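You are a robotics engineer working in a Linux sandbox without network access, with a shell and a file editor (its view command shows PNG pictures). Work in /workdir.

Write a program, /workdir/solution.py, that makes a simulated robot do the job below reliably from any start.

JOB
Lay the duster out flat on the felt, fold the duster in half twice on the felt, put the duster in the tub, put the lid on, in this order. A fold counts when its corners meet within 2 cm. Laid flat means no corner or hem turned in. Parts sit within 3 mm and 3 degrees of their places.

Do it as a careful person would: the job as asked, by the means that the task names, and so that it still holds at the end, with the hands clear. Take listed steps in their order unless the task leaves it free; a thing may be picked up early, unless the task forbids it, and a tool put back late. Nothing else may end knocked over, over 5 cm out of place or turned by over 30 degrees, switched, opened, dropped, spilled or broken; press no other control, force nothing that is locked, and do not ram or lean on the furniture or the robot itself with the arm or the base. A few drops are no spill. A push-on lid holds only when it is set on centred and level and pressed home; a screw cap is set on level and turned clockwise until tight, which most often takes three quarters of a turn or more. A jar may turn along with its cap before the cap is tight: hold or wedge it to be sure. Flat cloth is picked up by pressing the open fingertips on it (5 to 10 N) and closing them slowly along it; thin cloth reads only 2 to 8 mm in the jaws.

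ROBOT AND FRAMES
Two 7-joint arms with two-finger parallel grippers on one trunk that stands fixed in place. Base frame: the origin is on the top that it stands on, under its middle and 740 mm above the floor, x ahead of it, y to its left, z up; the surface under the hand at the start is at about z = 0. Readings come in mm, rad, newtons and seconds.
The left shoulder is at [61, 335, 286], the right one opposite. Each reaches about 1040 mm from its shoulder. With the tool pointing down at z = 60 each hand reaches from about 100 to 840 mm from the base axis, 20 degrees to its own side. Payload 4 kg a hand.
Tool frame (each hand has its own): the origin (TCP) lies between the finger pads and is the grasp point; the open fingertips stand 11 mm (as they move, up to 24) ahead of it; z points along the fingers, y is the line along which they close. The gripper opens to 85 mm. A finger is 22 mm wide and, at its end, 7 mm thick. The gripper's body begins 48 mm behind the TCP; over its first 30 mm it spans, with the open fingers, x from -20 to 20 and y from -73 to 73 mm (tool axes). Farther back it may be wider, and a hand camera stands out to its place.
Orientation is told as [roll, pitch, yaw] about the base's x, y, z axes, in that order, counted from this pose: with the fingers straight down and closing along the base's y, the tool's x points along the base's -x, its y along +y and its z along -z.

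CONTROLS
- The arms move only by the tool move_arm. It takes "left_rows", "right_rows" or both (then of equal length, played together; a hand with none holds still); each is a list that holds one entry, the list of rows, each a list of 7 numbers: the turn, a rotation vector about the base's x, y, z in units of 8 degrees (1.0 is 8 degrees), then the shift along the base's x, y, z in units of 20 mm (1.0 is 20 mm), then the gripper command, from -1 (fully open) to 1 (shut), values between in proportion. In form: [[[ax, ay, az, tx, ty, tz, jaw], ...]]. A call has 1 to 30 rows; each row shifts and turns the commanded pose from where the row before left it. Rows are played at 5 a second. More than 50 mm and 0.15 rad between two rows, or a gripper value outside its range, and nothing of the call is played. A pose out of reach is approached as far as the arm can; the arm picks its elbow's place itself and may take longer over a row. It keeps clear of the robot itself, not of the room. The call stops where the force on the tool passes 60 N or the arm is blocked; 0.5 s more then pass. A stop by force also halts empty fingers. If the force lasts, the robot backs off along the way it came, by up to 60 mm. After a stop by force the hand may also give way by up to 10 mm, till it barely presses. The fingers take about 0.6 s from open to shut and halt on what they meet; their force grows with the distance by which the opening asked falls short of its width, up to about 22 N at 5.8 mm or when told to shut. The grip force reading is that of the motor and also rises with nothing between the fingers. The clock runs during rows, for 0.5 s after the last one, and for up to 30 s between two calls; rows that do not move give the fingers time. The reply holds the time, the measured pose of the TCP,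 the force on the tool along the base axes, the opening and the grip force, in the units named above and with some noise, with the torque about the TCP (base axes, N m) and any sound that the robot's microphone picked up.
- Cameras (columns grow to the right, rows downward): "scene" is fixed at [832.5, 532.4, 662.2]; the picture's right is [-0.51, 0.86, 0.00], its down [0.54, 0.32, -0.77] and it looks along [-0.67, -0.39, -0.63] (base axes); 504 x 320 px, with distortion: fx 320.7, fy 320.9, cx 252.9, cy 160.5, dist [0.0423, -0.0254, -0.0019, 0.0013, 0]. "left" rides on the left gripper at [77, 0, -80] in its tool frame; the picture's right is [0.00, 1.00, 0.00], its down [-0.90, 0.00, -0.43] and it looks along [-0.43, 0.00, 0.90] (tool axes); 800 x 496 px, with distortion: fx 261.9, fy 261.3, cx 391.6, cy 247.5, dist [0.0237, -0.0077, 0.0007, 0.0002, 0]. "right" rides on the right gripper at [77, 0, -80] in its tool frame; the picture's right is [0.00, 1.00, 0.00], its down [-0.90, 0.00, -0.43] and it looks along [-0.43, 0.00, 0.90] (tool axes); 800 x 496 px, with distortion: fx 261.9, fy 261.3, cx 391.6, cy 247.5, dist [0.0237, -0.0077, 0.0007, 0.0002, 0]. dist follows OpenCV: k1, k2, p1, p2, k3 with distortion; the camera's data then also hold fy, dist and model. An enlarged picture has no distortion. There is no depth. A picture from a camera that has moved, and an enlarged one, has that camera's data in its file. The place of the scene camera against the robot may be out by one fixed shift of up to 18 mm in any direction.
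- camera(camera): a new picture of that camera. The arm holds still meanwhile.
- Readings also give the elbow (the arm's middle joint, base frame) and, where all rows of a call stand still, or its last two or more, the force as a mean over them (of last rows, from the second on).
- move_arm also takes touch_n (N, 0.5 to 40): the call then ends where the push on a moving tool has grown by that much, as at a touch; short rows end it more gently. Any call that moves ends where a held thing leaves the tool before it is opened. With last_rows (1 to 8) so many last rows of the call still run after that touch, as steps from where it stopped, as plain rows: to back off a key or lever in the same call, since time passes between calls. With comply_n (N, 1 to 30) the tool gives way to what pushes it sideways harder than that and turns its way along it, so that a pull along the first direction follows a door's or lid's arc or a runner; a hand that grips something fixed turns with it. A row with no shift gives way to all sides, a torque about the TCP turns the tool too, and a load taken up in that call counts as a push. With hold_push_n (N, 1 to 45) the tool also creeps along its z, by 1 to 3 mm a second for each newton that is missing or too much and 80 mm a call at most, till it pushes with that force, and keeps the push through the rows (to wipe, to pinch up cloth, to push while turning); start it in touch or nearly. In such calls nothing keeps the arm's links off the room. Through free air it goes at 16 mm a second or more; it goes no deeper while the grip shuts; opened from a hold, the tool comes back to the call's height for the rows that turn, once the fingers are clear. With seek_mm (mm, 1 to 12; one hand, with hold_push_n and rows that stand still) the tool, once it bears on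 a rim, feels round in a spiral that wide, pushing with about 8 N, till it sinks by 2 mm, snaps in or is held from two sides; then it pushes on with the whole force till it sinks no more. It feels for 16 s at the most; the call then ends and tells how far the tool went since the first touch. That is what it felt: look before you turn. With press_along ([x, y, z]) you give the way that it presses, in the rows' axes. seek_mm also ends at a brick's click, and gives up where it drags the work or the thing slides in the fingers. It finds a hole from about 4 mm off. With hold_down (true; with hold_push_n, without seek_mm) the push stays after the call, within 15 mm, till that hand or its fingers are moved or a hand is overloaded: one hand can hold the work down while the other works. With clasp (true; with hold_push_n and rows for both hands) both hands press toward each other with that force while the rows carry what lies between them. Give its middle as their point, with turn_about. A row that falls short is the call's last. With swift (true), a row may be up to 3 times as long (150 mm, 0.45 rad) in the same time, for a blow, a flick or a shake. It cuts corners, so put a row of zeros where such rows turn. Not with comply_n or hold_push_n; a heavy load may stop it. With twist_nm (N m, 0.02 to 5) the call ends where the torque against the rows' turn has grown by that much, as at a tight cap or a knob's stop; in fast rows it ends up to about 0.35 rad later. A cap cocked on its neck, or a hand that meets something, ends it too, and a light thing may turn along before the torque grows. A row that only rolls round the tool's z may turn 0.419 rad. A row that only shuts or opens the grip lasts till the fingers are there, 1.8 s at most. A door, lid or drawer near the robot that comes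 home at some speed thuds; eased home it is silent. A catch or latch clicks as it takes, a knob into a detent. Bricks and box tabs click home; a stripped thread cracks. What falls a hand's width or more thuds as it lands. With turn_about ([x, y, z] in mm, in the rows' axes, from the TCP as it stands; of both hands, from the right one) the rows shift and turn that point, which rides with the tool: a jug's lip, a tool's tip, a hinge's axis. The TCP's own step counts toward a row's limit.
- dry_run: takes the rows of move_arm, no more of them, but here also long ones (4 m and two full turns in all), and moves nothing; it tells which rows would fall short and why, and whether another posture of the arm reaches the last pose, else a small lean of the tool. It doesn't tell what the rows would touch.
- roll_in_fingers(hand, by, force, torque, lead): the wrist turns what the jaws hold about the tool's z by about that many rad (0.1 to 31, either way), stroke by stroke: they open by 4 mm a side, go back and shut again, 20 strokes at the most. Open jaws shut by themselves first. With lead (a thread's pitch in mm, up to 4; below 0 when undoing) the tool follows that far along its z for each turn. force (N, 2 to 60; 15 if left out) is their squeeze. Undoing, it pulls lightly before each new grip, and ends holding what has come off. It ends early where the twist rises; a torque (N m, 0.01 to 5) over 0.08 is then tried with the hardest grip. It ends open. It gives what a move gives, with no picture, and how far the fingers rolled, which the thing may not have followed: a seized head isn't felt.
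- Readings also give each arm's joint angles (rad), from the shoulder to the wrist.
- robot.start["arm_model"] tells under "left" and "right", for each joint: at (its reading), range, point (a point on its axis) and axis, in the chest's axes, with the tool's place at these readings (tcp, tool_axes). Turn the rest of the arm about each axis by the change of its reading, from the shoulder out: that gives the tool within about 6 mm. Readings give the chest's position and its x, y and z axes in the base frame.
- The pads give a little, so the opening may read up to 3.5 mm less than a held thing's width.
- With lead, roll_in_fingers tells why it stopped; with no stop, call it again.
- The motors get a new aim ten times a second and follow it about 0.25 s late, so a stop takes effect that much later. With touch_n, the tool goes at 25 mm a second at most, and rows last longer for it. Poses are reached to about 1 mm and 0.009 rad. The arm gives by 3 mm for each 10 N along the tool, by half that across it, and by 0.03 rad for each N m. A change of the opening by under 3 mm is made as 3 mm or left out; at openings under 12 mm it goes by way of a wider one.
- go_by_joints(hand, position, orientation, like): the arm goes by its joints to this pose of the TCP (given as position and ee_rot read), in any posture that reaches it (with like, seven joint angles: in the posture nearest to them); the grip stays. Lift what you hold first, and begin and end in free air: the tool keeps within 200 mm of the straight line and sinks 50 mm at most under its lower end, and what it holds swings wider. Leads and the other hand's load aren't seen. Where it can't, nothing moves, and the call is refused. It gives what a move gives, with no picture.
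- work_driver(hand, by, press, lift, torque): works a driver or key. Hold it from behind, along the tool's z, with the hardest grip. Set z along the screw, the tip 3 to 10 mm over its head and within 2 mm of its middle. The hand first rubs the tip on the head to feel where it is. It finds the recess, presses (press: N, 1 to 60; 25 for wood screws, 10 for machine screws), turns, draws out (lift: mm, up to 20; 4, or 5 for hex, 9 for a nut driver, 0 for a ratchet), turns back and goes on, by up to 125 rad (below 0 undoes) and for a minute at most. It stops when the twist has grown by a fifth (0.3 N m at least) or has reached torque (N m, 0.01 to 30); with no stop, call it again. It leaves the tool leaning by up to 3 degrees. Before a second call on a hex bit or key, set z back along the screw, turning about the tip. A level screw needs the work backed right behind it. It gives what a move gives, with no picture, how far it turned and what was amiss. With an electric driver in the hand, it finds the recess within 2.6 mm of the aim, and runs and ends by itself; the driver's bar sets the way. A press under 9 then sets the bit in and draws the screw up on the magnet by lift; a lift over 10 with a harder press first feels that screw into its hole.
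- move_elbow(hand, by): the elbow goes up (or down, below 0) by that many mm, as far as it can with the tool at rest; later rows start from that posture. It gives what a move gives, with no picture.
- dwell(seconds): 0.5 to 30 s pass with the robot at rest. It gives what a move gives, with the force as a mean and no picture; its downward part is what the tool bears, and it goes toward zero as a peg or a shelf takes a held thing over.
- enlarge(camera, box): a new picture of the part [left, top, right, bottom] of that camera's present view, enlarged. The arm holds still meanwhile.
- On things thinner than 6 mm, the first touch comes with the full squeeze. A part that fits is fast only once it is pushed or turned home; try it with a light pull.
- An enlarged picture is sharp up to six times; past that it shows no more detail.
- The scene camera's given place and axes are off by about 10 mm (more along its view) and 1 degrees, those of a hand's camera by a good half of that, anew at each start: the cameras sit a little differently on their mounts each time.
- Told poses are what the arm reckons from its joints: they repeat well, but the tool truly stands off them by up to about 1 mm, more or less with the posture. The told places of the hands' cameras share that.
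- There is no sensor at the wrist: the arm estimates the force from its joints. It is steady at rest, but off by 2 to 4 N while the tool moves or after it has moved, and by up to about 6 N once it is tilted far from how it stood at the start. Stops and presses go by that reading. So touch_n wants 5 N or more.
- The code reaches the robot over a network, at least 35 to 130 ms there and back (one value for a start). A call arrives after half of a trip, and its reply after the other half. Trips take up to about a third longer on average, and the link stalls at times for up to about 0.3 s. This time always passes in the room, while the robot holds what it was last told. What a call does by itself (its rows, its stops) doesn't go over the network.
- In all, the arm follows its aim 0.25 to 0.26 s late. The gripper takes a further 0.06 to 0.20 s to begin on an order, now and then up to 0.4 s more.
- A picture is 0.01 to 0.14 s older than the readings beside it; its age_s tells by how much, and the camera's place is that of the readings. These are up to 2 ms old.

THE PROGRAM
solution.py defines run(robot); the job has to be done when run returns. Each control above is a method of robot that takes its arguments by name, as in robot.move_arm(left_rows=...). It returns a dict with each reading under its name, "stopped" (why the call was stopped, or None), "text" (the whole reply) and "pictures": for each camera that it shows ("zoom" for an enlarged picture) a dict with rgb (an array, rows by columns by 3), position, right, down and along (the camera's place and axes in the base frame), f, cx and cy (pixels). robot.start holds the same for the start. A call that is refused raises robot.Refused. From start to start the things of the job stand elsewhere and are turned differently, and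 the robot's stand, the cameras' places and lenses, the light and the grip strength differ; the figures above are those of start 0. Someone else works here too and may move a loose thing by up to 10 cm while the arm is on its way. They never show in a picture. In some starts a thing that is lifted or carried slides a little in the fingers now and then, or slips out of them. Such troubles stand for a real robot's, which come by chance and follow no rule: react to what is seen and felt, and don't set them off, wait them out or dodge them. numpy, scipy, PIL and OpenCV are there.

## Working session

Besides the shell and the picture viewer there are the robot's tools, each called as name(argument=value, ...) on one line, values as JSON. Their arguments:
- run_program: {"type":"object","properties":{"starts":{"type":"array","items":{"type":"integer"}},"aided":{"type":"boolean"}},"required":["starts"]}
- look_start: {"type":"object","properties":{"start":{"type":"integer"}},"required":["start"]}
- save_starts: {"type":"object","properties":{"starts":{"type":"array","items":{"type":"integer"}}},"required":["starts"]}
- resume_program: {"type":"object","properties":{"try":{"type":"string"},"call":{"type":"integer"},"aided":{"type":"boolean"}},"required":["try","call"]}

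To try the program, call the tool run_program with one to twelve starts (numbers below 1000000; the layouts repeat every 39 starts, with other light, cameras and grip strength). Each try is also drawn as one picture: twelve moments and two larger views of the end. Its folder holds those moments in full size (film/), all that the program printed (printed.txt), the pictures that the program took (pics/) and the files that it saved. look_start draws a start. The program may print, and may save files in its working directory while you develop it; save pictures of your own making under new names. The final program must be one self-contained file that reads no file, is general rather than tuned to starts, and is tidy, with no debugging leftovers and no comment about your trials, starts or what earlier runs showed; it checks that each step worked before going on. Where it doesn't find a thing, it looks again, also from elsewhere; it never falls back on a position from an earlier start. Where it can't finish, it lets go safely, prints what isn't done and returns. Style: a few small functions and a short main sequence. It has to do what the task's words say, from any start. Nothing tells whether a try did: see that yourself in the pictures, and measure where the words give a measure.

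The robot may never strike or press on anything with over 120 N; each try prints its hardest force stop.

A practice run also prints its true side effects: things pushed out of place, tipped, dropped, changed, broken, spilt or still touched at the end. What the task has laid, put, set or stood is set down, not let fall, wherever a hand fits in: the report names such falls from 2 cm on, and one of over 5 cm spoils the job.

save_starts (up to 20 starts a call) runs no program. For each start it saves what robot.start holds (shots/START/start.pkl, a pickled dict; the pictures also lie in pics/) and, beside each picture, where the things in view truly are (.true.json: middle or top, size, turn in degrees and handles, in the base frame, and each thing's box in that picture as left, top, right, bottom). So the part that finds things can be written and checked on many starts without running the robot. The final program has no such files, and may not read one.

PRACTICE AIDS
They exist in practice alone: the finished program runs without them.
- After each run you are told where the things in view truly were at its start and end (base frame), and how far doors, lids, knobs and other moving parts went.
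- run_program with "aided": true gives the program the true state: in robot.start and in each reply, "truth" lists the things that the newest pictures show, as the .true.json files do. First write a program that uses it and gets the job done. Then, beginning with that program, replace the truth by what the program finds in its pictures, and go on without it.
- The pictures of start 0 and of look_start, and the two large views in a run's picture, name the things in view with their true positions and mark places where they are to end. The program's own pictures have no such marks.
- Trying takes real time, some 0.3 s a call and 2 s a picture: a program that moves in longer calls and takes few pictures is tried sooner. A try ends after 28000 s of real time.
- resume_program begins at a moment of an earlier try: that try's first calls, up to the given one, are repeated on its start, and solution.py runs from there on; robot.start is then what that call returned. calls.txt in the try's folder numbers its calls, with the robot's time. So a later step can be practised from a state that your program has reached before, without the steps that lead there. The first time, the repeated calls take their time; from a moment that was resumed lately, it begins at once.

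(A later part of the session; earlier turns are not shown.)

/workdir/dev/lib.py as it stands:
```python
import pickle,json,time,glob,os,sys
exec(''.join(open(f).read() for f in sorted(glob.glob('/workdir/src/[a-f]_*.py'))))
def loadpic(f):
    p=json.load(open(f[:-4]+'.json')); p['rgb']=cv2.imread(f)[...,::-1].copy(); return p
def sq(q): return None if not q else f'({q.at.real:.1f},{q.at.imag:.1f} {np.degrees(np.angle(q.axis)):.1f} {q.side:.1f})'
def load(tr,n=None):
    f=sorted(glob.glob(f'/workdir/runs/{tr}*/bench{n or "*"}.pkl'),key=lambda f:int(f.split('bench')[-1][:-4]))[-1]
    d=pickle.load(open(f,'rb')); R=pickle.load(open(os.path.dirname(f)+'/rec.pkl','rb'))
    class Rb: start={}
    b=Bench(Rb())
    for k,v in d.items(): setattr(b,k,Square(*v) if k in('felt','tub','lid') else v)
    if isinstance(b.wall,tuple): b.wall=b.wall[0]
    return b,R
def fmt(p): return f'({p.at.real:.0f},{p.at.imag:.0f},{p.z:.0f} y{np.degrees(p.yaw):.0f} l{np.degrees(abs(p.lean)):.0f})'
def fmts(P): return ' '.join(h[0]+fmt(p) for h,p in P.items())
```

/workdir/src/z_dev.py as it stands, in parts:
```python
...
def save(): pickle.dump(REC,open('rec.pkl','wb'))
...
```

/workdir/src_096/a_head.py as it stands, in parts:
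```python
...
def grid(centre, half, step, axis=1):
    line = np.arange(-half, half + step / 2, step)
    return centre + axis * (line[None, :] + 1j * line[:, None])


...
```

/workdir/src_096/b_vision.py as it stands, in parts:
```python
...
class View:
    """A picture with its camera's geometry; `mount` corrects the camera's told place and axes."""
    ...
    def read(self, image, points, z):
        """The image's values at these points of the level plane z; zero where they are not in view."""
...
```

```bash
cd /workdir; cat src/z_dev.py; cat dev/build.sh dev/lg.sh; ls dev; ls runs | tail -15; nproc; free -g
```

```text
# ---- dev tail
import time, pickle, sys, traceback
T0=time.time(); REC=[]
def log(*a,out=False):
    t=f"[{time.time()-T0:.0f}] "+' '.join(str(x).replace("np.float64","").replace("np.complex128","") for x in a)
    open('log.txt','a').write(t+'\n')
    if out: print(t)
def fmt(p): return f'({p.at.real:.0f},{p.at.imag:.0f},{p.z:.0f} y{np.degrees(p.yaw):.0f} l{np.degrees(abs(p.lean)):.0f})'
def fmts(P): return ' '.join(h[0]+fmt(p) for h,p in P.items())
class Spy:
    def __init__(s,r): SPY[:]=[s]; s.r=r; s.start=r.start; s.Refused=r.Refused; s.truth={}; s.n=0; s.t=0
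    def __getattr__(s,name):
        f=getattr(s.r,name)
        def g(**k):
            s.n+=1
            if s.t>LIMIT: raise SystemError('time limit')
            try: r=f(**k)
            except s.Refused as e: log(s.n,'REFUSED',name,e); raise
            if r.get("t",s.t)-s.t>14: log(s.n,"LONG",name,round(r["t"]-s.t,1))
            s.last=r
            s.t=r.get("t",s.t)
            if name in('camera','enlarge'): s.truth.update({t['name']:t for t in r.get('truth',[])})
            if name=='dry_run':
                for key in r:
                    if 'fall short' in key: log(s.n,'dry',key[:5],r[key].split("(",1)[-1][:60])
            elif r.get('stopped'): log(s.n,'touch' if 'as much as' in r['stopped'] else 'STOP',r['stopped'][11:30 if 'as much as' in r['stopped'] else 100])
            if name=='move_elbow': log(s.n,'elbow',k['hand'],r[k['hand']+'_elbow'])
            return r
        return g
def sq(q): return None if not q else f'({q.at.real:.1f},{q.at.imag:.1f} {np.degrees(np.angle(q.axis)):.1f} {q.side:.1f})'
def save(): pickle.dump(REC,open('rec.pkl','wb'))
_bm=best_move
def best_move(bench,moves):
    t=time.time(); r=_bm(bench,moves); d=[c for c,m in moves if m is r[0]][0]
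    log(f'  move V3 doubt {d:.1f}',fmts(r[1]),'->',fmts(r[2][-1]),f'{time.time()-t:.1f}s'); REC[-1]['grips']=[g.at for g in r[0].grips]; REC[-1]['tag']=REC[-1].get('tag','')+f' {len(r[1])}h'; save(); return r
_st=stretch
def stretch(bench,sure):
    a=bench.arms; s0=abs(a.pose('left').at-a.pose('right').at); _st(bench,sure); r=abs(a.pose("left").at-a.pose("right").at); log(f"  stretch {int(sure)} {s0:.0f}->{r:.0f}",a.state['left_opening'],a.state['right_opening']); return r
_pi=pinch
def pinch(bench,*a,**k):
    r=_pi(bench,*a,**k); A=bench.arms; log('  pinched n',bench.robot.n,[(h[0],A.state[h+'_opening'],round(A.pose(h).z,1),A.state[h+'_contact_force'][2]) for h in HANDS if A.jaws[h]==0]); return r
_ld=Bench.look_down
def look_down(s,*a,**k): s.lastview=_ld(s,*a,**k); return s.lastview
Bench.look_down=look_down
_ol=Bench.outline
def outline(b):
    ring=_ol(b); spy=b.robot
    d=spy.truth.get('duster',{}); cs=corners_of(ring); v=b.ringview
    P=grid(ring.mean(),260,1.0,b.felt.axis)[::-1]
    REC.append(dict(ring=ring,truth=d,img=v.read(v.rgb,P,2).astype(np.uint8),P0=P[0,0],ax=b.felt.axis,n=spy.n)); save()
    pickle.dump({k:v for k,v in vars(b).items() if k in('wall','mounts','duster','last_held','middle')} | {k:tuple(getattr(b,k)) for k in ('felt','tub','lid')},open(f'bench{spy.n}.pkl','wb'))
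    log(f'#{len(REC)} n{spy.n} t{spy.t:.0f} area {area(ring)/297**2:.3f} open',d.get('lies_open'),[(round(np.degrees(c.angle)),round(c.blunt)) for c in cs] if len(cs)<6 else len(cs))
    return ring
Bench.outline=outline
_run=run
def run(robot):
    spy=Spy(robot); b=Bench(spy)
    try: test(spy,b) if 'test' in globals() else _run(spy)
    except Exception as e:
        log('EXC',repr(e),[(f.name,f.lineno) for f in traceback.extract_tb(e.__traceback__)][1:],out=True)
    log('end t',spy.t,'calls',spy.n,[round(area(r['ring'])/297**2,2) for r in REC],out=True)

def wrap(name,show):
    f=globals()[name]
    def g(*a,**k):
        t=time.time(); r=f(*a,**k); log(' ',name,show(r,*a),f'{time.time()-t:.0f}s'); return r
    globals()[name]=g
wrap('best_fold',lambda r,*a:fmts(r[0])+' -> '+fmts(fold_path(*r)[-1]))
wrap('lid_plan',lambda r,*a:r[0]+fmt(r[1])+f' turn {r[2]:.2f}')
wrap('fold_spots',lambda r,*a:f'{len(r)} best {r[0][0]:.1f}' if r else 'none')
def corners4(b):
    d=b.robot.truth.get('duster')
    if d: C=np.array(d['own_corners']); return [round(np.linalg.norm(C[i]-C[j])) for i,j in ((0,1),(1,2),(2,3),(3,0),(0,2),(1,3))]
_if=is_folded
def is_folded(b,ring,way,width):
    r=_if(b,ring,way,width); quad=facing(ring,way); local=(ring-quad[:2].mean())/(1j*unit(quad[1]-quad[0]))
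    REC[-1].setdefault('checks',[]).append((way,width,r)); save()
    log(f'  folded? {width:.0f} {int(r)} n{b.robot.n} len {local.real.max():.0f} wid {np.ptp(local.imag):.0f} way {np.degrees(np.angle(way)):.0f}',corners4(b),out=abs(area(ring)/HALF/width-1)<0.4); return r
_tr=take_ridge
def take_ridge(b,P,way):
    r=_tr(b,P,way); [lopsidedness(b,h,b.arms.pose(h).at,way) for h in P]; b.robot.camera(camera='scene'); log('  ridge',[b.arms.state[h+'_opening'] for h in P],corners4(b)); return r
_sd=set_down
def set_down(b): log('HITCH',b.robot.n,sys.exc_info()[1],out=True); _sd(b)

wrap('locate',lambda r,v,k,at,*a:f'{k.name} {k.top:.0f} {sq(r)} off {abs(r.at-at) if r else -1:.1f}')
wrap('sized_up',lambda r,*a:f'{sq(r[0])} top {r[1]:.1f}')
wrap('lower_lid',lambda r,b,h,*a:f'{r} {fmt(b.arms.pose(h))} F{b.arms.state[h+"_contact_force"]} n{b.robot.n}')
_ln=lies_neatly
def lies_neatly(b,ring):
    r=_ln(b,ring); sd=cv2.minAreaRect(np.float32(np.c_[ring.real,ring.imag]))[1]
    log(f'  neat? {int(r)} n{b.robot.n} {sd[0]:.0f}x{sd[1]:.0f} fill {area(ring)/np.prod(sd):.2f} out {outside(b.tub,ring).max():.0f}',corners4(b),out=True); return r
_hi=Hitch.__init__
def hi(s,m):
    _hi(s,m); log('hitch:',m,[f.name for f in traceback.extract_stack()[-5:-1]],SPY[0].n if SPY else '',*([SPY[0].last['text'].replace('\n',' | ')[:900]] if 'get there' in m else []))
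Hitch.__init__=hi
SPY=[]

LIMIT=800
_lt=lay_in_tub
def lay_in_tub(b,held,*a):
    b.robot.camera(camera='scene'); h,=held; log('  stow pinch',h,b.arms.state[h+'_opening'],corners4(b),fmts(held),out=True); _lt(b,held,*a)
_lo=locate
def locate(v,k,*a):
    r=_lo(v,k,*a)
    if k is FULL_TUB: S=SPY[0]; log('  at rim',S.last.get('left_opening'),S.last.get('right_opening'),corners4(type('B',(),dict(robot=S))),out=True)
    return r
_sm=smooth
def smooth(b,ring): log('  smooth n',b.robot.n); REC[-1]['tag']='smooth'; _sm(b,ring)

_kt=Bench.keep_track
def kt(b,view):
    b.ringview=view; t,l=b.tub,b.lid; _kt(b,view)
    if (t,l)!=(b.tub,b.lid): log('  TRACK tub',round(abs(t.at-b.tub.at)),'lid',round(abs(l.at-b.lid.at)),out=True)
Bench.keep_track=kt

_so=sweep_out
def sweep_out(b,ring,c): log('  sweep n',b.robot.n,round(c.blunt)); REC[-1]['tag']='sweep'; _so(b,ring,c)
_to=turn_over
def turn_over(b,*a): log('  turn n',b.robot.n); REC[-1]['tag']='turn'; _to(b,*a)
_th=try_hold
def try_hold(b,hands,w):
    A=b.arms; pl=A.play; got=[]
    def play(*a,**k):
        r=pl(*a,**k); got.append([(h[0],A.state[h+'_opening']) for h in hands]); return r
    A.play=play
    try: _th(b,hands,w)
    finally: del A.play; log('  tried',got[0])
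_wo=wipe_off
def wipe_off(b,w):
    A=b.arms; log('  wipe',[(h[0],A.state[h+'_opening'],fmt(A.pose(h))) for h in b.creeps]); _wo(b,w)

_lp=lopsidedness
def lopsidedness(b,hand,at,way):
    r=_lp(b,hand,at,way); d=b.robot.truth.get('duster'); p=b.arms.pose(hand); tr=''
    if d:
        Q=(np.array(d['own_corners'])@[1,1j,0]-at)/way; tr=sorted((round(q.imag),round(q.real)) for q in Q)
    log(f'  lopsided {hand[0]} n{b.robot.n} z{p.z:.0f} {r} tilt {1000*along(p.lean,1j*np.exp(1j*p.yaw)):.0f} lean {abs(p.lean):.2f} open',b.arms.state[hand+'_opening'],tr); return r
LIMIT=900
#!/bin/bash
cd /workdir/src; cat a_head.py b_vision.py c_motion.py d_bench.py $(ls e_*.py f_*.py 2>/dev/null) z_dev.py $1 > /workdir/solution.py; python -c "exec(open('/workdir/solution.py').read())"
#!/bin/bash
# lg.sh RUN starts...
r=$1; shift; for s in "$@"; do echo == $s; grep -a -E '#|pinched|tried|stretch|HITCH|STOP|FOLD|EXC|sweep|smooth|turn n|move V|folded|neat|stow|TRACK' /workdir/runs/${r}_start$s/log.txt | cut -d' ' -f2- | tr -d "()'" | sed 's/ open .*//; s/ area//; s/ t\([0-9]*\) / t\1 /; s/pinched n//; s/move \(V.\) doubt \([0-9.-]*\).*/\1 d\2/; s/, [0-9.-]*, [0-9.-]*\([],]\)/\1/g; s/the //g; s/force on tool passed its limit at//; s/readings are.*//; s/stretch/st/; s/did not get there.*//; s/; commanded.*//; s/EXC SystemErr.*/LIMIT/' | tr '\n' ' ' | sed 's/#/\n#/g' | tr -s ' '| tr -d ',' | cut -c1-190; done
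__pycache__
both.py
build.sh
col.py
common.py
crn.py
crn2.py
e1.py
e10.py
e11.py
e12.py
e13.py
e14.py
e15.py
e16.py
e16f.py
e17.py
e17f.py
e18.py
e19.py
e2.py
e20.py
e20f.py
e3.py
e4.py
e5.py
e6.py
e7.py
e8.py
e9.py
enh.py
fe.py
h11.py
held.py
hq.py
k.py
last.sh
lg.sh
lib.py
mast.py
mock.py
mont.py
multi.py
plan.py
r1.py
r2.py
r3.py
rec.py
rect.py
res.sh
resume.py
sheet.py
t1.py
t2.py
t3.py
t3_.py
t4.py
t4_.py
t5_.py
tk.py
v.sh
x.py
x1.py
x2.py
x3.py
x4.py
x5.py
x6.py
x7.py
y1.py
y2.py
y3.py
y4.py
y5.py
z1.py
096_start5
096_start6
096_start7
097_start1
097_start12
097_start14
097_start15
097_start17
097_start2
097_start20
097_start21
097_start5
097_start6
097_start8
097_start9
2
               total        used        free      shared  buff/cache   available
Mem:               3           0           3           0           0           3
Swap:              0           0           0
```

```bash
cd /workdir; bash dev/lg.sh 097 14 12 17 2 | cut -c1-170
```

```text
== 14

#1 n23 t32 0.262 V3 d5.1 30 [l 6.7 r 8.1] tried [l 1.9 r 2.8] st 0 125->132 1.9 2.8 
#2 n46 t76 0.601 V3 d3.3 52 [l 8.2 r 7.1] tried [r 1.6 l 2.5] st 0 218->243 2.5 1.6 
#3 n68 t121 0.944 sweep n 68 16 sweep n 75 20 
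#4 n86 t154 0.959 smooth n 86 
#5 n104 t189 0.757 V3 d1.3 HITCH 111 pinch took nothing 
#6 n120 t222 0.979 smooth n 120 
#7 n123 t224 0.978 134 [l 7.5 r 8.3] 
#8 n144 t271 0.492 folded? 297 1 n144 len 148 wid 306 way 15 [11 292] 153 [l 9.0] 159 [l 8.0] 165 [l 9.0] HITCH 168 halves do not come out even 
#9 n177 t340 0.469 folded? 297 1 n177 len 152 wid 299 way 15 [6 290] 186 [l 8.3] 192 [l 8.8] 
#10 n210 t410 0.278 folded? 148 0 n210 len 173 wid 170 way 105 [17 33] folded? 297 0 n210 len 165 wid 173 way 15 [17 33] V3 d5.2 217 [l 6.3 r 7.0] tried [l 2.5 r 1.6] st 
#11 n233 t452 0.301 V3 d3.2 HITCH 241 pinch took nothing 
#12 n249 t479 0.304 V3 d8.6 255 [l 6.4 r 7.5] tried [r 2.8 l 2.5] st 0 130->146 2.5 2.8 
#13 n275 t527 0.374 V3 d6.4 281 [l 7.2 r 6.2] tried [l 2.8 r 3.1] st 0 161->175 2.5 3.1 
#14 n300 t572 0.422 V3 d1.6 308 [l 8.0 r 6.2] tried [r 2.5 l 2.5] st 0 214->225 2.5 2.5 
#15 n328 t626 0.444 V3 d1.9 334 [l 7.6 r 7.0] tried [l 1.9 r 1.9] st 0 213->228 1.9 1.9 
#16 n349 t665 0.528 V3 d4.9 354 [l 5.9 r 5.3] tried [l 2.5 r 4.3] HITCH 358 pinch did not hold 
#17 n366 t692 0.517 V3 d3.9 371 [l 8.0 r 8.0] tried [l 2.8 r 2.8] HITCH 375 pinch did not hold 
#18 n383 t720 0.518 V3 d5.1 388 [l 8.3 r 5.7] tried [r 2.5 l 2.5] st 0 140->194 2.5 1.9 
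#19 n403 t760 0.845 V3 d4.6 408 [l 7.8 r 6.9] tried [r 2.8 l 2.5] HITCH 411 duster slipped out of fingers 
#20 n425 t799 0.295 V3 d4.5 430 [l 6.4 r 4.8] tried [r 1.9 l 2.8] st 0 273->285 2.8 1.9 
#21 n447 t839 0.451 V3 d5.3 452 [l 6.3 r 8.5] tried [l 2.5 r 1.9] HITCH 455 duster slipped out of fingers 
#22 n469 t880 0.369 V3 d3.4 474 [l 6.4 r 7.1] tried [l 1.9 r 6.8] st 0 169->182 1.9 1.9 LIMIT 
== 12

#1 n22 t34 0.227 V3 d4.9 HITCH 31 pinch took nothing 
#2 n40 t75 0.234 V3 d17.1 45 [l 8.5] tried [l 2.4] 
#3 n55 t108 0.471 V3 d1.3 60 [l 6.0 r 7.0] tried [r 2.8 l 3.2] st 0 237->284 3.2 2.8 
#4 n74 t145 0.565 V3 d0.6 79 [l 7.3 r 8.4] tried [l 1.6 r 2.4] 84 STOP row 8 left hand: held thing left tool st 0 220->247 0.0 2.4 
#5 n97 t188 0.565 V3 d3.6 102 [l 10.1 r 7.4] tried [l 2.0 r 2.0] st 0 208->235 2.0 2.0 
#6 n117 t229 0.958 smooth n 117 
#7 n138 t273 0.961 147 [l 8.0 r 9.4] 154 [l 8.1 r 8.0] hitch: duster slipped out of fingers [fold_and_stow fold_once lay_crease follow] 157 HITCH 157 duster slipped out o
#8 n171 t340 0.252 V3 d4.7 177 [l 6.4 r 6.2] tried [r 3.2 l 2.4] st 0 149->228 2.4 3.2 
#9 n195 t386 0.387 V3 d3.4 200 [l 7.6 r 7.5] tried [l 3.2 r 2.0] st 0 232->285 2.4 2.0 
#10 n217 t431 0.431 V3 d4.3 222 [l 7.4 r 6.5] tried [r 1.6 l 2.4] st 0 182->216 2.4 1.6 
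#11 n237 t472 0.862 sweep n 237 12 sweep n 243 40 sweep n 249 19 
#12 n258 t511 0.901 V3 d0.4 265 [l 6.9 r 8.0] tried [l 2.4 r 2.0] hitch: duster slipped out of fingers [spread st stretch follow] 269 HITCH 269 duster slipped out of fing
#13 n283 t545 0.390 V3 d4.3 288 [l 7.9 r 6.9] tried [l 2.4 r 10.8] st 0 191->194 2.4 10.8 
#14 n303 t586 0.528 V3 d3.3 308 [l 5.9 r 7.3] tried [r 2.8 l 2.0] st 0 190->199 2.0 2.8 
#15 n323 t623 0.849 turn n 323 V3 d0.0 330 [l 6.0 r 5.8] tried [l 2.4 r 2.0] 
#16 n339 t658 0.655 sweep n 339 17 
#17 n348 t672 0.658 V3 d1.5 HITCH 355 pinch took nothing 
#18 n363 t698 0.672 V3 d0.9 HITCH 370 pinch took nothing 
#19 n378 t723 0.668 V3 d0.8 383 [l 6.3 r 8.6] tried [r 2.0 l 2.4] HITCH 386 duster slipped out of fingers 
#20 n400 t760 0.313 V3 d4.3 405 [l 6.4 r 7.8] tried [r 2.0 l 2.8] st 0 229->274 2.8 2.0 
#21 n423 t800 0.517 V3 d2.5 429 [l 7.3 r 5.7] tried [l 2.0 r 2.0] 434 STOP row 9 right hand: held thing left tool st 0 200->235 2.0 0.4 
#22 n447 t846 0.397 V3 d4.9 452 [l 5.3 r 6.7] tried [r 2.0 l 2.4] st 0 244->285 2.4 2.0 
#23 n469 t890 0.370 V3 d3.9 LIMIT 
== 17

#1 n23 t32 0.253 V3 d8.1 29 [l 7.8 r 6.8] tried [l 2.9 r 2.9] st 0 152->227 2.9 2.9 
#2 n56 t105 0.372 V3 d4.2 61 [l 4.6 r 6.3] tried [r 3.5 l 1.9] st 0 198->236 1.9 3.5 
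#3 n76 t144 0.815 V3 d2.8 82 [l 5.9 r 7.7] tried [r 1.9 l 2.6] st 0 197->222 2.6 1.9 
#4 n97 t186 0.907 sweep n 97 18 sweep n 104 18 sweep n 111 18 
#5 n121 t232 0.923 smooth n 121 
#6 n138 t273 0.922 V3 d2.5 145 [l 7.7 r 7.4] tried [r 3.5 l 1.9] st 1 231->236 1.9 3.5 
#7 n158 t313 0.924 sweep n 158 26 
#8 n167 t330 0.917 turn n 167 V3 d0.0 174 [l 8.0 r 8.4] tried [l 1.9 r 2.6] 
#9 n183 t370 0.654 sweep n 183 10 sweep n 189 40 
#10 n200 t407 0.657 V3 d4.1 206 [l 6.6 r 5.9] tried [r 1.9 l 1.9] st 0 176->176 1.9 1.9 
#11 n221 t446 0.948 sweep n 221 22 sweep n 228 37 
#12 n238 t486 0.959 V3 d4.2 245 [l 6.4 r 6.2] tried [l 1.9 r 1.9] st 1 224->232 1.9 1.9 
#13 n258 t525 0.932 sweep n 258 13 sweep n 264 32 
#14 n274 t560 0.942 turn n 274 V3 d0.0 282 [l 7.1 r 7.5] tried [l 1.9 r 1.9] 
#15 n291 t596 0.733 V3 d3.8 296 [l 8.7 r 7.3] tried [l 1.6 r 1.9] st 0 222->233 1.6 1.9 
#16 n311 t635 0.957 smooth n 311 
#17 n327 t669 0.964 336 [l 8.6 r 10.5] 
#18 n346 t712 0.488 folded? 297 1 n346 len 146 wid 301 way 14 [11 295] 354 [l 8.4] 
#19 n371 t763 0.252 folded? 148 1 n371 len 152 wid 154 way 74 [16 16] stow pinch left 6.4 [17 13] l298896 y-202 l0 neat? 0 n400 149x159 fill 0.87 out 8 [22 22] V3 d0.0 40
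#20 n413 t845 0.322 V3 d5.1 420 [l 7.9 r 6.8] tried [r 2.6 l 1.9] st 0 160->283 1.9 2.6 hitch: there is no way to lay duster from this hold [fold_and_stow flatten spread 
#21 n441 t893 0.432 V3 d5.1 LIMIT 
== 2

#1 n22 t37 0.256 V3 d4.7 36 [l 5.0 r 7.3] tried [l 4.0 r 3.5] HITCH 40 pinch did not hold 
#2 n56 t94 0.263 V3 d16.3 61 [l 7.9] tried [l 2.0] 
#3 n71 t129 0.305 V3 d2.9 76 [l 7.5 r 6.2] tried [r 2.4 l 2.4] st 0 158->229 2.0 2.0 
#4 n91 t172 0.736 V3 d3.6 96 [l 7.7 r 7.4] tried [l 2.4 r 2.0] HITCH 100 pinch did not hold 
#5 n108 t205 0.751 V3 d2.3 113 [l 6.4 r 7.3] tried [r 2.0 l 2.4] HITCH 117 pinch did not hold 
#6 n125 t233 0.737 V3 d3.7 130 [l 7.5 r 7.9] tried [l 2.4 r 2.0] st 0 201->233 2.0 2.0 
#7 n145 t274 0.908 sweep n 145 17 sweep n 151 13 
#8 n160 t308 0.920 smooth n 160 
#9 n182 t354 0.966 sweep n 182 10 
#10 n191 t371 0.965 V3 d1.3 198 [l 6.6 r 7.2] tried [l 1.1 r 2.0] st 1 225->234 1.1 2.0 
#11 n211 t410 0.967 sweep n 211 12 
#12 n220 t428 0.965 smooth n 220 
#13 n235 t459 0.977 sweep n 235 11 
#14 n244 t476 0.976 smooth n 244 
#15 n247 t479 0.977 V3 d1.9 HITCH 256 pinch took nothing 
#16 n264 t506 0.974 sweep n 264 13 
#17 n274 t526 0.973 smooth n 274 
#18 n283 t545 0.981 sweep n 283 14 
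#19 n292 t562 0.980 smooth n 292 
#20 n295 t564 0.980 turn n 295 V3 d0.0 302 [l 7.1 r 6.8] tried [l 2.0 r 2.0] 
#21 n311 t601 0.689 sweep n 311 11 
#22 n320 t615 0.691 V3 d0.5 326 [l 6.9 r 6.7] tried [l 2.0 r 2.0] st 0 230->257 2.0 1.5 
#23 n341 t658 0.980 sweep n 341 11 
#24 n350 t674 0.977 smooth n 350 
#25 n359 t693 0.984 368 [l 8.8 r 9.1] 375 [l 7.7 r 8.9] hitch: duster slipped out of fingers [fold_and_stow fold_once lay_crease follow] 378 HITCH 378 duster slipped out 
#26 n387 t759 0.280 V3 d1.6 HITCH 395 pinch took nothing 
#27 n403 t787 0.267 V3 d3.7 409 [l 7.1 r 7.4] tried [r 2.0 l 2.4] st 0 239->243 2.4 2.0 
#28 n427 t831 0.463 V3 d3.2 432 [l 7.2 r 6.9] tried [l 2.0 r 2.0] st 0 230->239 2.0 2.0 
#29 n447 t870 0.950 sweep n 447 19 
#30 n456 t887 0.959 smooth n 456 LIMIT 
```

```bash
cd /workdir; grep -a -n -E 'moved|#' runs/097_start5/log.txt | head -40 | cut -c1-160; ls runs/097_start5/pics | sed -n 1,200p | grep png | tr '\n' ' '; cat dev/common.py | head -60; cat dev/fe.py
```

```text
1:[68] #1 n22 t39 area 0.248 open 0.27 8
6:[90] #2 n37 t62 area 0.238 open 0.27 9
12:[183] #3 n56 t100 area 0.292 open 0.3 6
19:[297] #4 n76 t145 area 0.483 open 0.51 [(86, 3), (116, 4), (43, 19), (92, 4)]
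25:[325] #5 n92 t176 area 0.509 open 0.52 [(96, 1), (111, 4), (50, 13), (98, 0)]
30:[359] #6 n107 t202 area 0.508 open 0.52 [(100, 2), (102, 5), (51, 14), (95, 1)]
37:[427] #7 n126 t243 area 0.476 open 0.49 6
42:[458] #8 n141 t267 area 0.498 open 0.52 [(68, 4), (112, 3), (67, 17), (102, -1)]
50:[527] #9 n162 t310 area 0.947 open 0.95 [(90, 2), (98, -1), (74, 8), (96, 3)]
55:[580] #10 n185 t359 area 0.969 open 0.98 [(86, 4), (104, -1), (87, 4), (87, 4)]
58:[599] hitch: the duster has been moved ['run', 'fold_and_stow', 'fold_once', 'hover'] 189
59:[599] HITCH 189 the duster has been moved
60:[605] #11 n197 t381 area 0.968 open 0.98 [(86, 4), (104, -1), (87, 4), (87, 4)]
63:[625] #12 n207 t400 area 0.965 open 0.98 [(86, 4), (99, 0), (88, 3), (84, 5)]
66:[638] hitch: the duster has been moved ['run', 'fold_and_stow', 'fold_once', 'hover'] 210
67:[638] HITCH 210 the duster has been moved
68:[645] #13 n218 t420 area 0.965 open 0.98 [(86, 4), (104, -2), (88, 3), (85, 4)]
75:[706] #14 n239 t463 area 0.949 open 0.95 [(99, 5), (106, -2), (88, 3), (90, -3)]
77:[719] #15 n248 t478 area 0.950 open 0.95 [(92, 4), (105, -2), (89, 3), (89, -3)]
80:[742] #16 n257 t497 area 0.962 open 0.97 [(91, 5), (105, -1), (88, 3), (111, 4)]
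82:[760] #17 n266 t515 area 0.964 open 0.97 [(91, 6), (108, -2), (91, 2), (119, 1), (147, 0)]
84:[764] hitch: the duster has been moved ['fold_and_stow', 'flatten', 'spread', 'hover'] 269
85:[764] HITCH 269 the duster has been moved
86:[771] #18 n277 t529 area 0.965 open 0.97 [(93, 4), (106, -2), (89, 2), (118, 1), (147, 0)]
88:[795] #19 n286 t548 area 0.964 open 0.97 [(90, 6), (108, -2), (91, 2), (120, 2), (151, -1)]
92:[802] hitch: the duster has been moved ['untuck', 'turn_over', 'turn_over', 'hover'] 290
93:[802] HITCH 290 the duster has been moved
94:[810] #20 n298 t565 area 0.965 open 0.97 [(92, 4), (105, -1), (88, 3), (119, 1), (151, -1)]
96:[817] hitch: the duster has been moved ['fold_and_stow', 'flatten', 'spread', 'hover'] 301
97:[817] HITCH 301 the duster has been moved
98:[825] #21 n309 t582 area 0.965 open 0.97 [(105, -1), (89, 2), (119, 1), (149, 0), (92, 4)]
106:[892] #22 n329 t629 area 0.899 open 0.91 [(95, 4), (109, -2), (90, 2), (125, 1), (143, 0)]
108:[899] hitch: the duster has been moved ['fold_and_stow', 'flatten', 'spread', 'hover'] 333
109:[899] HITCH 333 the duster has been moved
110:[906] #23 n341 t644 area 0.901 open 0.91 [(92, 5), (101, 0), (91, 2), (117, 2), (146, 0)]
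113:[911] hitch: the duster has been moved ['untuck', 'turn_over', 'turn_over', 'hover'] 344
114:[911] HITCH 344 the duster has been moved
115:[917] #24 n352 t658 area 0.901 open 0.91 [(93, 5), (102, -1), (90, 2), (118, 1), (148, 0)]
121:[978] #25 n372 t697 area 0.952 open 0.96 [(100, -1), (94, 5), (123, 1), (148, -2), (90, 6)]
123:[997] #26 n381 t716 area 0.948 open 0.96 [(88, 6), (104, -1), (99, 4), (131, 0), (141, -1)]
000_left.png 000_right.png 000_scene.png 001_scene.png 002_left.png 003_right.png 007_left.png 010_left.png 014_left.png 017_zoom.png 021_zoom.png 027_zoom.png 046_zoom.png 067_zoom.png 071_zoom.png 097_zoom.png 116_zoom.png 133_zoom.png 155_zoom.png 172_zoom.png 196_zoom.png 221_zoom.png 225_left.png 226_right.png 234_zoom.png 245_zoom.png 249_right.png 257_zoom.png 261_left.png 262_right.png 280_zoom.png 289_zoom.png 299_zoom.png 309_zoom.png 312_right.png 320_zoom.png 330_zoom.png 334_right.png 342_zoom.png 346_right.png 354_zoom.png 359_right.png 360_left.png 375_zoom.png 378_left.png 379_right.png 388_zoom.png 391_right.png 399_zoom.png 402_left.png 403_right.png 420_zoom.png 430_zoom.png 434_right.png 442_zoom.png 452_zoom.png 456_right.png 464_zoom.png 467_right.png 475_zoom.png 479_right.png 487_zoom.png 490_right.png 498_zoom.png 501_right.png 510_zoom.png 513_right.png 521_zoom.png 524_right.png 532_zoom.png 535_left.png 536_right.png 545_zoom.png 548_right.png 556_zoom.png 559_right.png 560_left.png def meet(spy):
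    d=spy.truth.get('duster')
    if d: C=np.array(d['own_corners']); return [round(np.linalg.norm(C[i]-C[j])) for i,j in ((0,1),(1,2),(2,3),(3,0),(0,2),(1,3))]
K=[0]
def snap(b,tag,at,size=330,z=20):
    p=b.robot.start.get('pictures',{}).get('scene') or SCENE.get('p') or SCENE.setdefault('p',b.robot.camera(camera='scene')['pictures']['scene'])
    d=xyz(at,z)-p['position']; r=d@p['along']; u=p['cx']+p['f']*(d@p['right'])/r; v=p['cy']+p['f']*(d@p['down'])/r; h=p['f']*size/r/2
    im=b.robot.enlarge(camera='scene',box=[int(max(0,u-h)),int(max(0,v-h*.66)),int(min(504,u+h)),int(min(320,v+h*.66))])['pictures']['zoom']['rgb']
    K[0]+=1; cv2.imwrite(f'x{K[0]:02d}_{tag}.png',np.asarray(im)[...,::-1])
SCENE={}
def rel(b,way,tag):
    """true corners in the frame of the way, from the hands' middle"""
    d=b.robot.truth.get('duster'); C=np.array(d['own_corners']); P=(C[:,0]+1j*C[:,1]); m=P.mean(); Q=(P-m)/way
    log(tag,'along',np.round(Q.real).astype(int).tolist(),'across',np.round(Q.imag).astype(int).tolist(),'z',C[:,2].astype(int).tolist(),'max',max(meet(b.robot)),out=True)
def tc(b): return np.array(b.robot.truth['duster']['own_corners'])
def own(b,hand,tag,box=(330,215,450,325)):
    im=b.robot.enlarge(camera=hand,box=list(box))['pictures']['zoom']['rgb']; K[0]+=1
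    im=np.clip(255*(np.asarray(im)/255.)**0.6,0,255).astype(np.uint8); cv2.imwrite(f'x{K[0]:02d}_{tag}.png',im[...,::-1])
def land(b,P,F=8):
    A=b.arms; A.follow([{h:backed_off(p,22) for h,p in P.items()}],20); A.feel([{h:backed_off(p,1) for h,p in P.items()}],5,F)
# fold errors in the crease's frame
exec(open('/workdir/dev/lib.py').read())
for f in sorted(sum([glob.glob(f'/workdir/runs/{r}*/rec.pkl') for r in sys.argv[1].split(',')],[])):
    R=pickle.load(open(f,'rb'))
    for i,r in enumerate(R):
        if not r.get('checks') or not r['truth'].get('own_corners'): continue
        way,width,ok=r['checks'][0]; C=np.array(r['truth']['own_corners']); Z=(C@[1,1j,0]-r['ring'].mean())/way
        P=np.array(R[i-1]['truth']['own_corners'])
        print(f.split('/')[3],f'#{i+1}',round(width),int(ok),' '.join(f'({z.real:.0f},{z.imag:.0f},{c[2]:.0f})' for z,c in zip(Z,C)),'top',r['truth']['top_z'],'| before',[round(np.linalg.norm(P[a]-P[b])) for a,b in ((0,1),(1,2),(2,3),(3,0),(0,2),(1,3))],P[:,2].astype(int).tolist())
```

```bash
cd /workdir; grep -a -h 'lopsided' runs/097_start{14,12,17,2,6,9,21}/log.txt | cut -d' ' -f3- | tr -d '()' | cut -c1-150 | head -70; cat dev/multi.py; cat dev/resume.py
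```

```text
 lopsided l n130 z70 2 tilt 3 lean 0.00 open 45.6 [-273, -143, -271, 149, 15, 146, 21, -145]
 lopsided r n131 z70 -7 tilt 3 lean 0.12 open 44.3 [-21, -143, -19, 149, 267, 146, 274, -145]
 lopsided l n135 z1 -1 tilt 3 lean 0.00 open 1.9 [-274, 126, -271, -126, 15, 126, 24, -129]
 lopsided r n136 z3 -8 tilt 2 lean 0.12 open 4.0 [-24, 125, -21, -127, 265, 125, 274, -130]
 lopsided l n150 z69 -2 tilt -2 lean 0.13 open 45.9 [118, -148, 119, 145, 126, 153, 128, -143]
 lopsided l n154 z2 9 tilt 2 lean 0.12 open 3.1 [107, -146, 112, 143, 113, -141, 114, 150]
 lopsided l n160 z2 20 tilt 2 lean 0.12 open 2.5 [99, 136, 99, 142, 102, -148, 108, -142]
 lopsided l n166 z2 -29 tilt 2 lean 0.12 open 2.5 [92, 131, 93, 126, 95, -160, 98, -155]
 lopsided l n183 z70 2 tilt 4 lean 0.13 open 45.9 [117, -145, 120, -140, 121, 150, 122, 145]
 lopsided l n187 z2 -15 tilt 4 lean 0.12 open 3.1 [103, -142, 106, -137, 107, 146, 110, 140]
 lopsided l n193 z2 8 tilt 2 lean 0.13 open 3.7 [83, -141, 86, -136, 102, 145, 106, 141]
 lopsided r n199 z7 13 tilt -2 lean 0.30 open 3.7 [18, -134, 26, -120, 33, 99, 35, 101]
 lopsided l n200 z13 -3 tilt -3 lean 0.13 open 3.7 [100, -123, 108, -110, 115, 110, 117, 111]
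 lopsided r n143 z70 -7 tilt 2 lean 0.00 open 46.8 [-276, 143, -270, -142, 17, 140, 22, -142]
 lopsided l n144 z71 2 tilt -2 lean 0.00 open 46.4 [-22, 143, -16, -142, 271, 140, 276, -142]
 lopsided r n148 z2 -10 tilt -0 lean 0.01 open 2.0 [-276, -117, -276, 125, 16, -128, 17, 122]
 lopsided l n149 z1 13 tilt 5 lean 0.01 open 2.0 [-22, -116, -22, 126, 270, -127, 270, 123]
 lopsided r n155 z2 0 tilt -5 lean 0.02 open 3.2 [-275, -109, -275, 123, 16, -116, 19, 122]
 lopsided l n156 z1 4 tilt 0 lean 0.00 open 2.8 [-22, -115, -22, 117, 269, -122, 272, 117]
 lopsided r n332 z71 -1 tilt 2 lean 0.00 open 46.4 [-20, -145, -13, 143, 272, -147, 277, 138]
 lopsided l n333 z69 -4 tilt -2 lean 0.12 open 46.4 [-283, -145, -276, 143, 9, -147, 14, 138]
 lopsided r n337 z1 -1 tilt -2 lean 0.00 open 1.9 [-14, -132, -13, 127, 281, -122, 281, 117]
 lopsided l n338 z2 -2 tilt -0 lean 0.12 open 2.9 [-277, -134, -275, 126, 18, -123, 18, 115]
 lopsided l n351 z70 -6 tilt -3 lean 0.13 open 46.1 [117, -146, 118, 147, 128, -150, 128, 145]
 lopsided l n355 z3 -1 tilt 5 lean 0.13 open 3.8 [105, -142, 105, 147, 110, -146, 111, 141]
 lopsided r n361 z7 2 tilt -3 lean 0.30 open 2.6 [33, 120, 34, -114, 38, 114, 39, -116]
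 lopsided l n362 z13 -2 tilt -2 lean 0.12 open 3.8 [115, -112, 115, 122, 119, 116, 121, -114]
 lopsided r n364 z70 -9 tilt 3 lean 0.01 open 45.5 [-277, -145, -273, 145, 10, -143, 16, 140]
 lopsided l n365 z70 0 tilt 0 lean 0.01 open 46.0 [-19, -145, -14, 145, 269, -143, 275, 140]
 lopsided r n369 z2 -22 tilt -2 lean 0.01 open 4.0 [-278, -129, -269, 125, 13, -126, 23, 110]
 lopsided l n370 z2 -1 tilt 7 lean 0.01 open 4.4 [-20, -128, -11, 126, 271, -125, 281, 111]
 lopsided r n376 z1 -5 tilt -2 lean 0.00 open 3.3 [-278, -121, -270, 132, 12, -121, 21, 123]
 lopsided l n377 z2 8 tilt 2 lean 0.00 open 2.9 [-20, -124, -13, 129, 270, -124, 279, 119]
 lopsided r n329 z70 -5 tilt -2 lean 0.00 open 45.5 [-24, 139, -12, -150, 267, 145, 277, -147]
 lopsided l n330 z69 4 tilt -0 lean 0.12 open 46.4 [-286, 139, -273, -150, 6, 145, 16, -147]
 lopsided r n334 z1 -15 tilt 2 lean 0.00 open 2.0 [-29, 106, -13, -131, 262, 129, 281, -122]
 lopsided l n335 z2 7 tilt -7 lean 0.12 open 2.9 [-290, 104, -273, -134, 1, 127, 21, -125]
 lopsided r n341 z1 2 tilt -3 lean 0.01 open 2.0 [-25, 119, -9, -127, 265, 134, 284, -112]
 lopsided l n342 z2 15 tilt -2 lean 0.12 open 2.0 [-286, 112, -269, -134, 5, 127, 23, -119]
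 lopsided r n348 z1 -12 tilt -4 lean 0.01 open 2.3 [-28, 109, -5, -131, 263, 127, 288, -106]
 lopsided l n349 z3 3 tilt -7 lean 0.12 open 2.0 [-288, 98, -266, -142, 2, 116, 27, -117]
 lopsided r n148 z70 -3 tilt -4 lean 0.01 open 46.0 [-22, 146, -20, -146, 260, -125, 273, 138]
 lopsided l n149 z70 2 tilt 2 lean 0.12 open 46.4 [-280, 146, -279, -146, 1, -125, 14, 138]
 lopsided r n153 z1 3 tilt -2 lean 0.01 open 2.0 [-23, 129, -15, -129, 272, 118, 277, -117]
 lopsided l n154 z2 -17 tilt -7 lean 0.11 open 4.0 [-280, 126, -272, -132, 15, 115, 20, -120]
 lopsided r n184 z70 -3 tilt 5 lean 0.01 open 45.6 [-20, 145, -18, -145, 268, -149, 272, 142]
 lopsided l n185 z69 0 tilt -4 lean 0.12 open 46.4 [-282, 145, -279, -145, 6, -149, 10, 142]
 lopsided r n189 z1 -5 tilt 0 lean 0.01 open 5.2 [-22, 125, -17, -127, 273, 107, 275, -121]
 lopsided l n190 z2 -13 tilt -5 lean 0.12 open 2.0 [-283, 123, -278, -129, 12, 104, 15, -123]
 lopsided r n196 z1 -7 tilt -0 lean 0.01 open 2.0 [-23, 120, -15, -124, 273, 111, 278, -114]
 lopsided l n197 z2 -4 tilt -7 lean 0.12 open 3.2 [-284, 122, -277, -122, 11, 114, 16, -112]
 lopsided l n211 z70 12 tilt -5 lean 0.14 open 46.4 [110, -154, 122, 151, 125, 140, 126, -140]
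 lopsided l n215 z2 43 tilt 4 lean 0.13 open 2.8 [89, -151, 102, -136, 108, 144, 115, 136]
 lopsided l n221 z3 -14 tilt 2 lean 0.13 open 4.0 [87, -165, 99, -150, 101, 126, 110, 121]
 lopsided l n227 z3 3 tilt 4 lean 0.12 open 3.2 [70, -148, 83, -135, 96, 141, 104, 135]
 lopsided r n347 z70 -7 tilt -0 lean 0.12 open 46.0 [-21, 146, -20, -146, 262, -143, 270, 136]
 lopsided l n348 z69 1 tilt 0 lean 0.00 open 46.0 [-274, 146, -272, -146, 9, -143, 17, 136]
 lopsided r n352 z2 -7 tilt 11 lean 0.12 open 2.0 [-19, 131, -15, -131, 273, -116, 273, 117]
 lopsided l n353 z1 9 tilt -2 lean 0.00 open 2.0 [-271, 132, -267, -130, 21, -115, 21, 118]
# multi.py harness.py 'params' TRY/N ... : build a program that resumes from any of these moments
import sys,subprocess,pickle
h,par,pts=sys.argv[1],sys.argv[2],sys.argv[3:]
S={}
for p in pts:
    tr,n=p.split('/'); n,_,bn=n.partition(':'); S[p]=(open(f'/workdir/runs/{tr}/bench{bn or n}.pkl','rb').read(),[l for l in open(f'/workdir/runs/{tr}/calls.txt') if l.split()[0].rstrip(':.')==n][0])
import re
T={k:(v[0],float(re.search(r't\s*=?\s*([0-9.]+)',v[1]).group(1)) if re.search(r'\bt\s*=?\s*([0-9.]+)',v[1]) else float(re.findall(r'[0-9]+\.[0-9]+',v[1])[0])) for k,v in S.items()}
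print({k:v[1] for k,v in T.items()})
tail=f'POINTS={T!r}\n'+open('/workdir/dev/resume.py').read().replace("d=pickle.loads(SAVED)","t=spy.dwell(seconds=0.5)['t']; key=min(POINTS,key=lambda k:abs(POINTS[k][1]-t)); KEY[:]=[key]; d=pickle.loads(POINTS[key][0]); log(key,t)")+'KEY=[]\nLIMIT=5000\n'+open('/workdir/dev/common.py').read()+open('/workdir/dev/'+h).read()+'\n'+par+'\n'
open('/tmp/res_tail.py','w').write(tail); subprocess.run(['/workdir/dev/build.sh','/tmp/res_tail.py'])
def restore(spy,b,tr,n):
    """bench as saved at an earlier look"""
    d=pickle.loads(SAVED)
    for k,v in d.items(): setattr(b,k,Square(*v) if k in('felt','tub','lid') else v)
    if isinstance(b.wall,tuple): b.wall=b.wall[0]
    b.arms.state=spy.dwell(seconds=0.5)
    for h in HANDS: b.arms.jaws[h]=round(b.arms.state[h+'_opening']) if b.arms.state[h+'_opening']>12 else 0
```

```bash
cd /workdir; cat dev/lib.py | head -40; cat > /tmp/a.py <<'E'
exec(open('/workdir/dev/lib.py').read())
import json
from PIL import Image
R=pickle.load(open('/workdir/runs/097_start5/rec.pkl','rb'))
B=pickle.load(open('/workdir/runs/097_start5/bench185.pkl','rb'))
print(B['mounts'])
ring=R[9]['ring']
ims=[]
for f in ('225_left','226_right'):
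    d=json.load(open(f'/workdir/runs/097_start5/pics/{f}.json')); d['rgb']=np.array(Image.open(f'/workdir/runs/097_start5/pics/{f}.png').convert('RGB'))
    v=View(d,B['mounts'].get(f[4:],np.zeros(6)))
    P=grid(ring.mean(),220,1.0)
    im=v.read(v.rgb,P,2).astype(np.uint8).copy()
    m=(v.read(v.blue<-0.16,P,2)>0.5)
    im2=im.copy(); im2[m]=(255,0,0)
    for q in ring-P[0,0]:
        cv2.circle(im,(int(q.real),int(q.imag)),1,(0,255,0)); cv2.circle(im2,(int(q.real),int(q.imag)),1,(0,255,0))
    ims.append(np.vstack([im,im2]))
Image.fromarray(np.hstack(ims)).save('/workdir/view/m.png')
E
python /tmp/a.py
```

```text
import pickle,json,time,glob,os,sys
exec(''.join(open(f).read() for f in sorted(glob.glob('/workdir/src/[a-f]_*.py'))))
def loadpic(f):
    p=json.load(open(f[:-4]+'.json')); p['rgb']=cv2.imread(f)[...,::-1].copy(); return p
def sq(q): return None if not q else f'({q.at.real:.1f},{q.at.imag:.1f} {np.degrees(np.angle(q.axis)):.1f} {q.side:.1f})'
def load(tr,n=None):
    f=sorted(glob.glob(f'/workdir/runs/{tr}*/bench{n or "*"}.pkl'),key=lambda f:int(f.split('bench')[-1][:-4]))[-1]
    d=pickle.load(open(f,'rb')); R=pickle.load(open(os.path.dirname(f)+'/rec.pkl','rb'))
    class Rb: start={}
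    b=Bench(Rb())
    for k,v in d.items(): setattr(b,k,Square(*v) if k in('felt','tub','lid') else v)
    if isinstance(b.wall,tuple): b.wall=b.wall[0]
    return b,R
def fmt(p): return f'({p.at.real:.0f},{p.at.imag:.0f},{p.z:.0f} y{np.degrees(p.yaw):.0f} l{np.degrees(abs(p.lean)):.0f})'
def fmts(P): return ' '.join(h[0]+fmt(p) for h,p in P.items())
{'left': array([  1.68367856,  -3.28853054, -10.1153852 ,   7.25911991,
        -8.27523087,  -3.67689919])}
```

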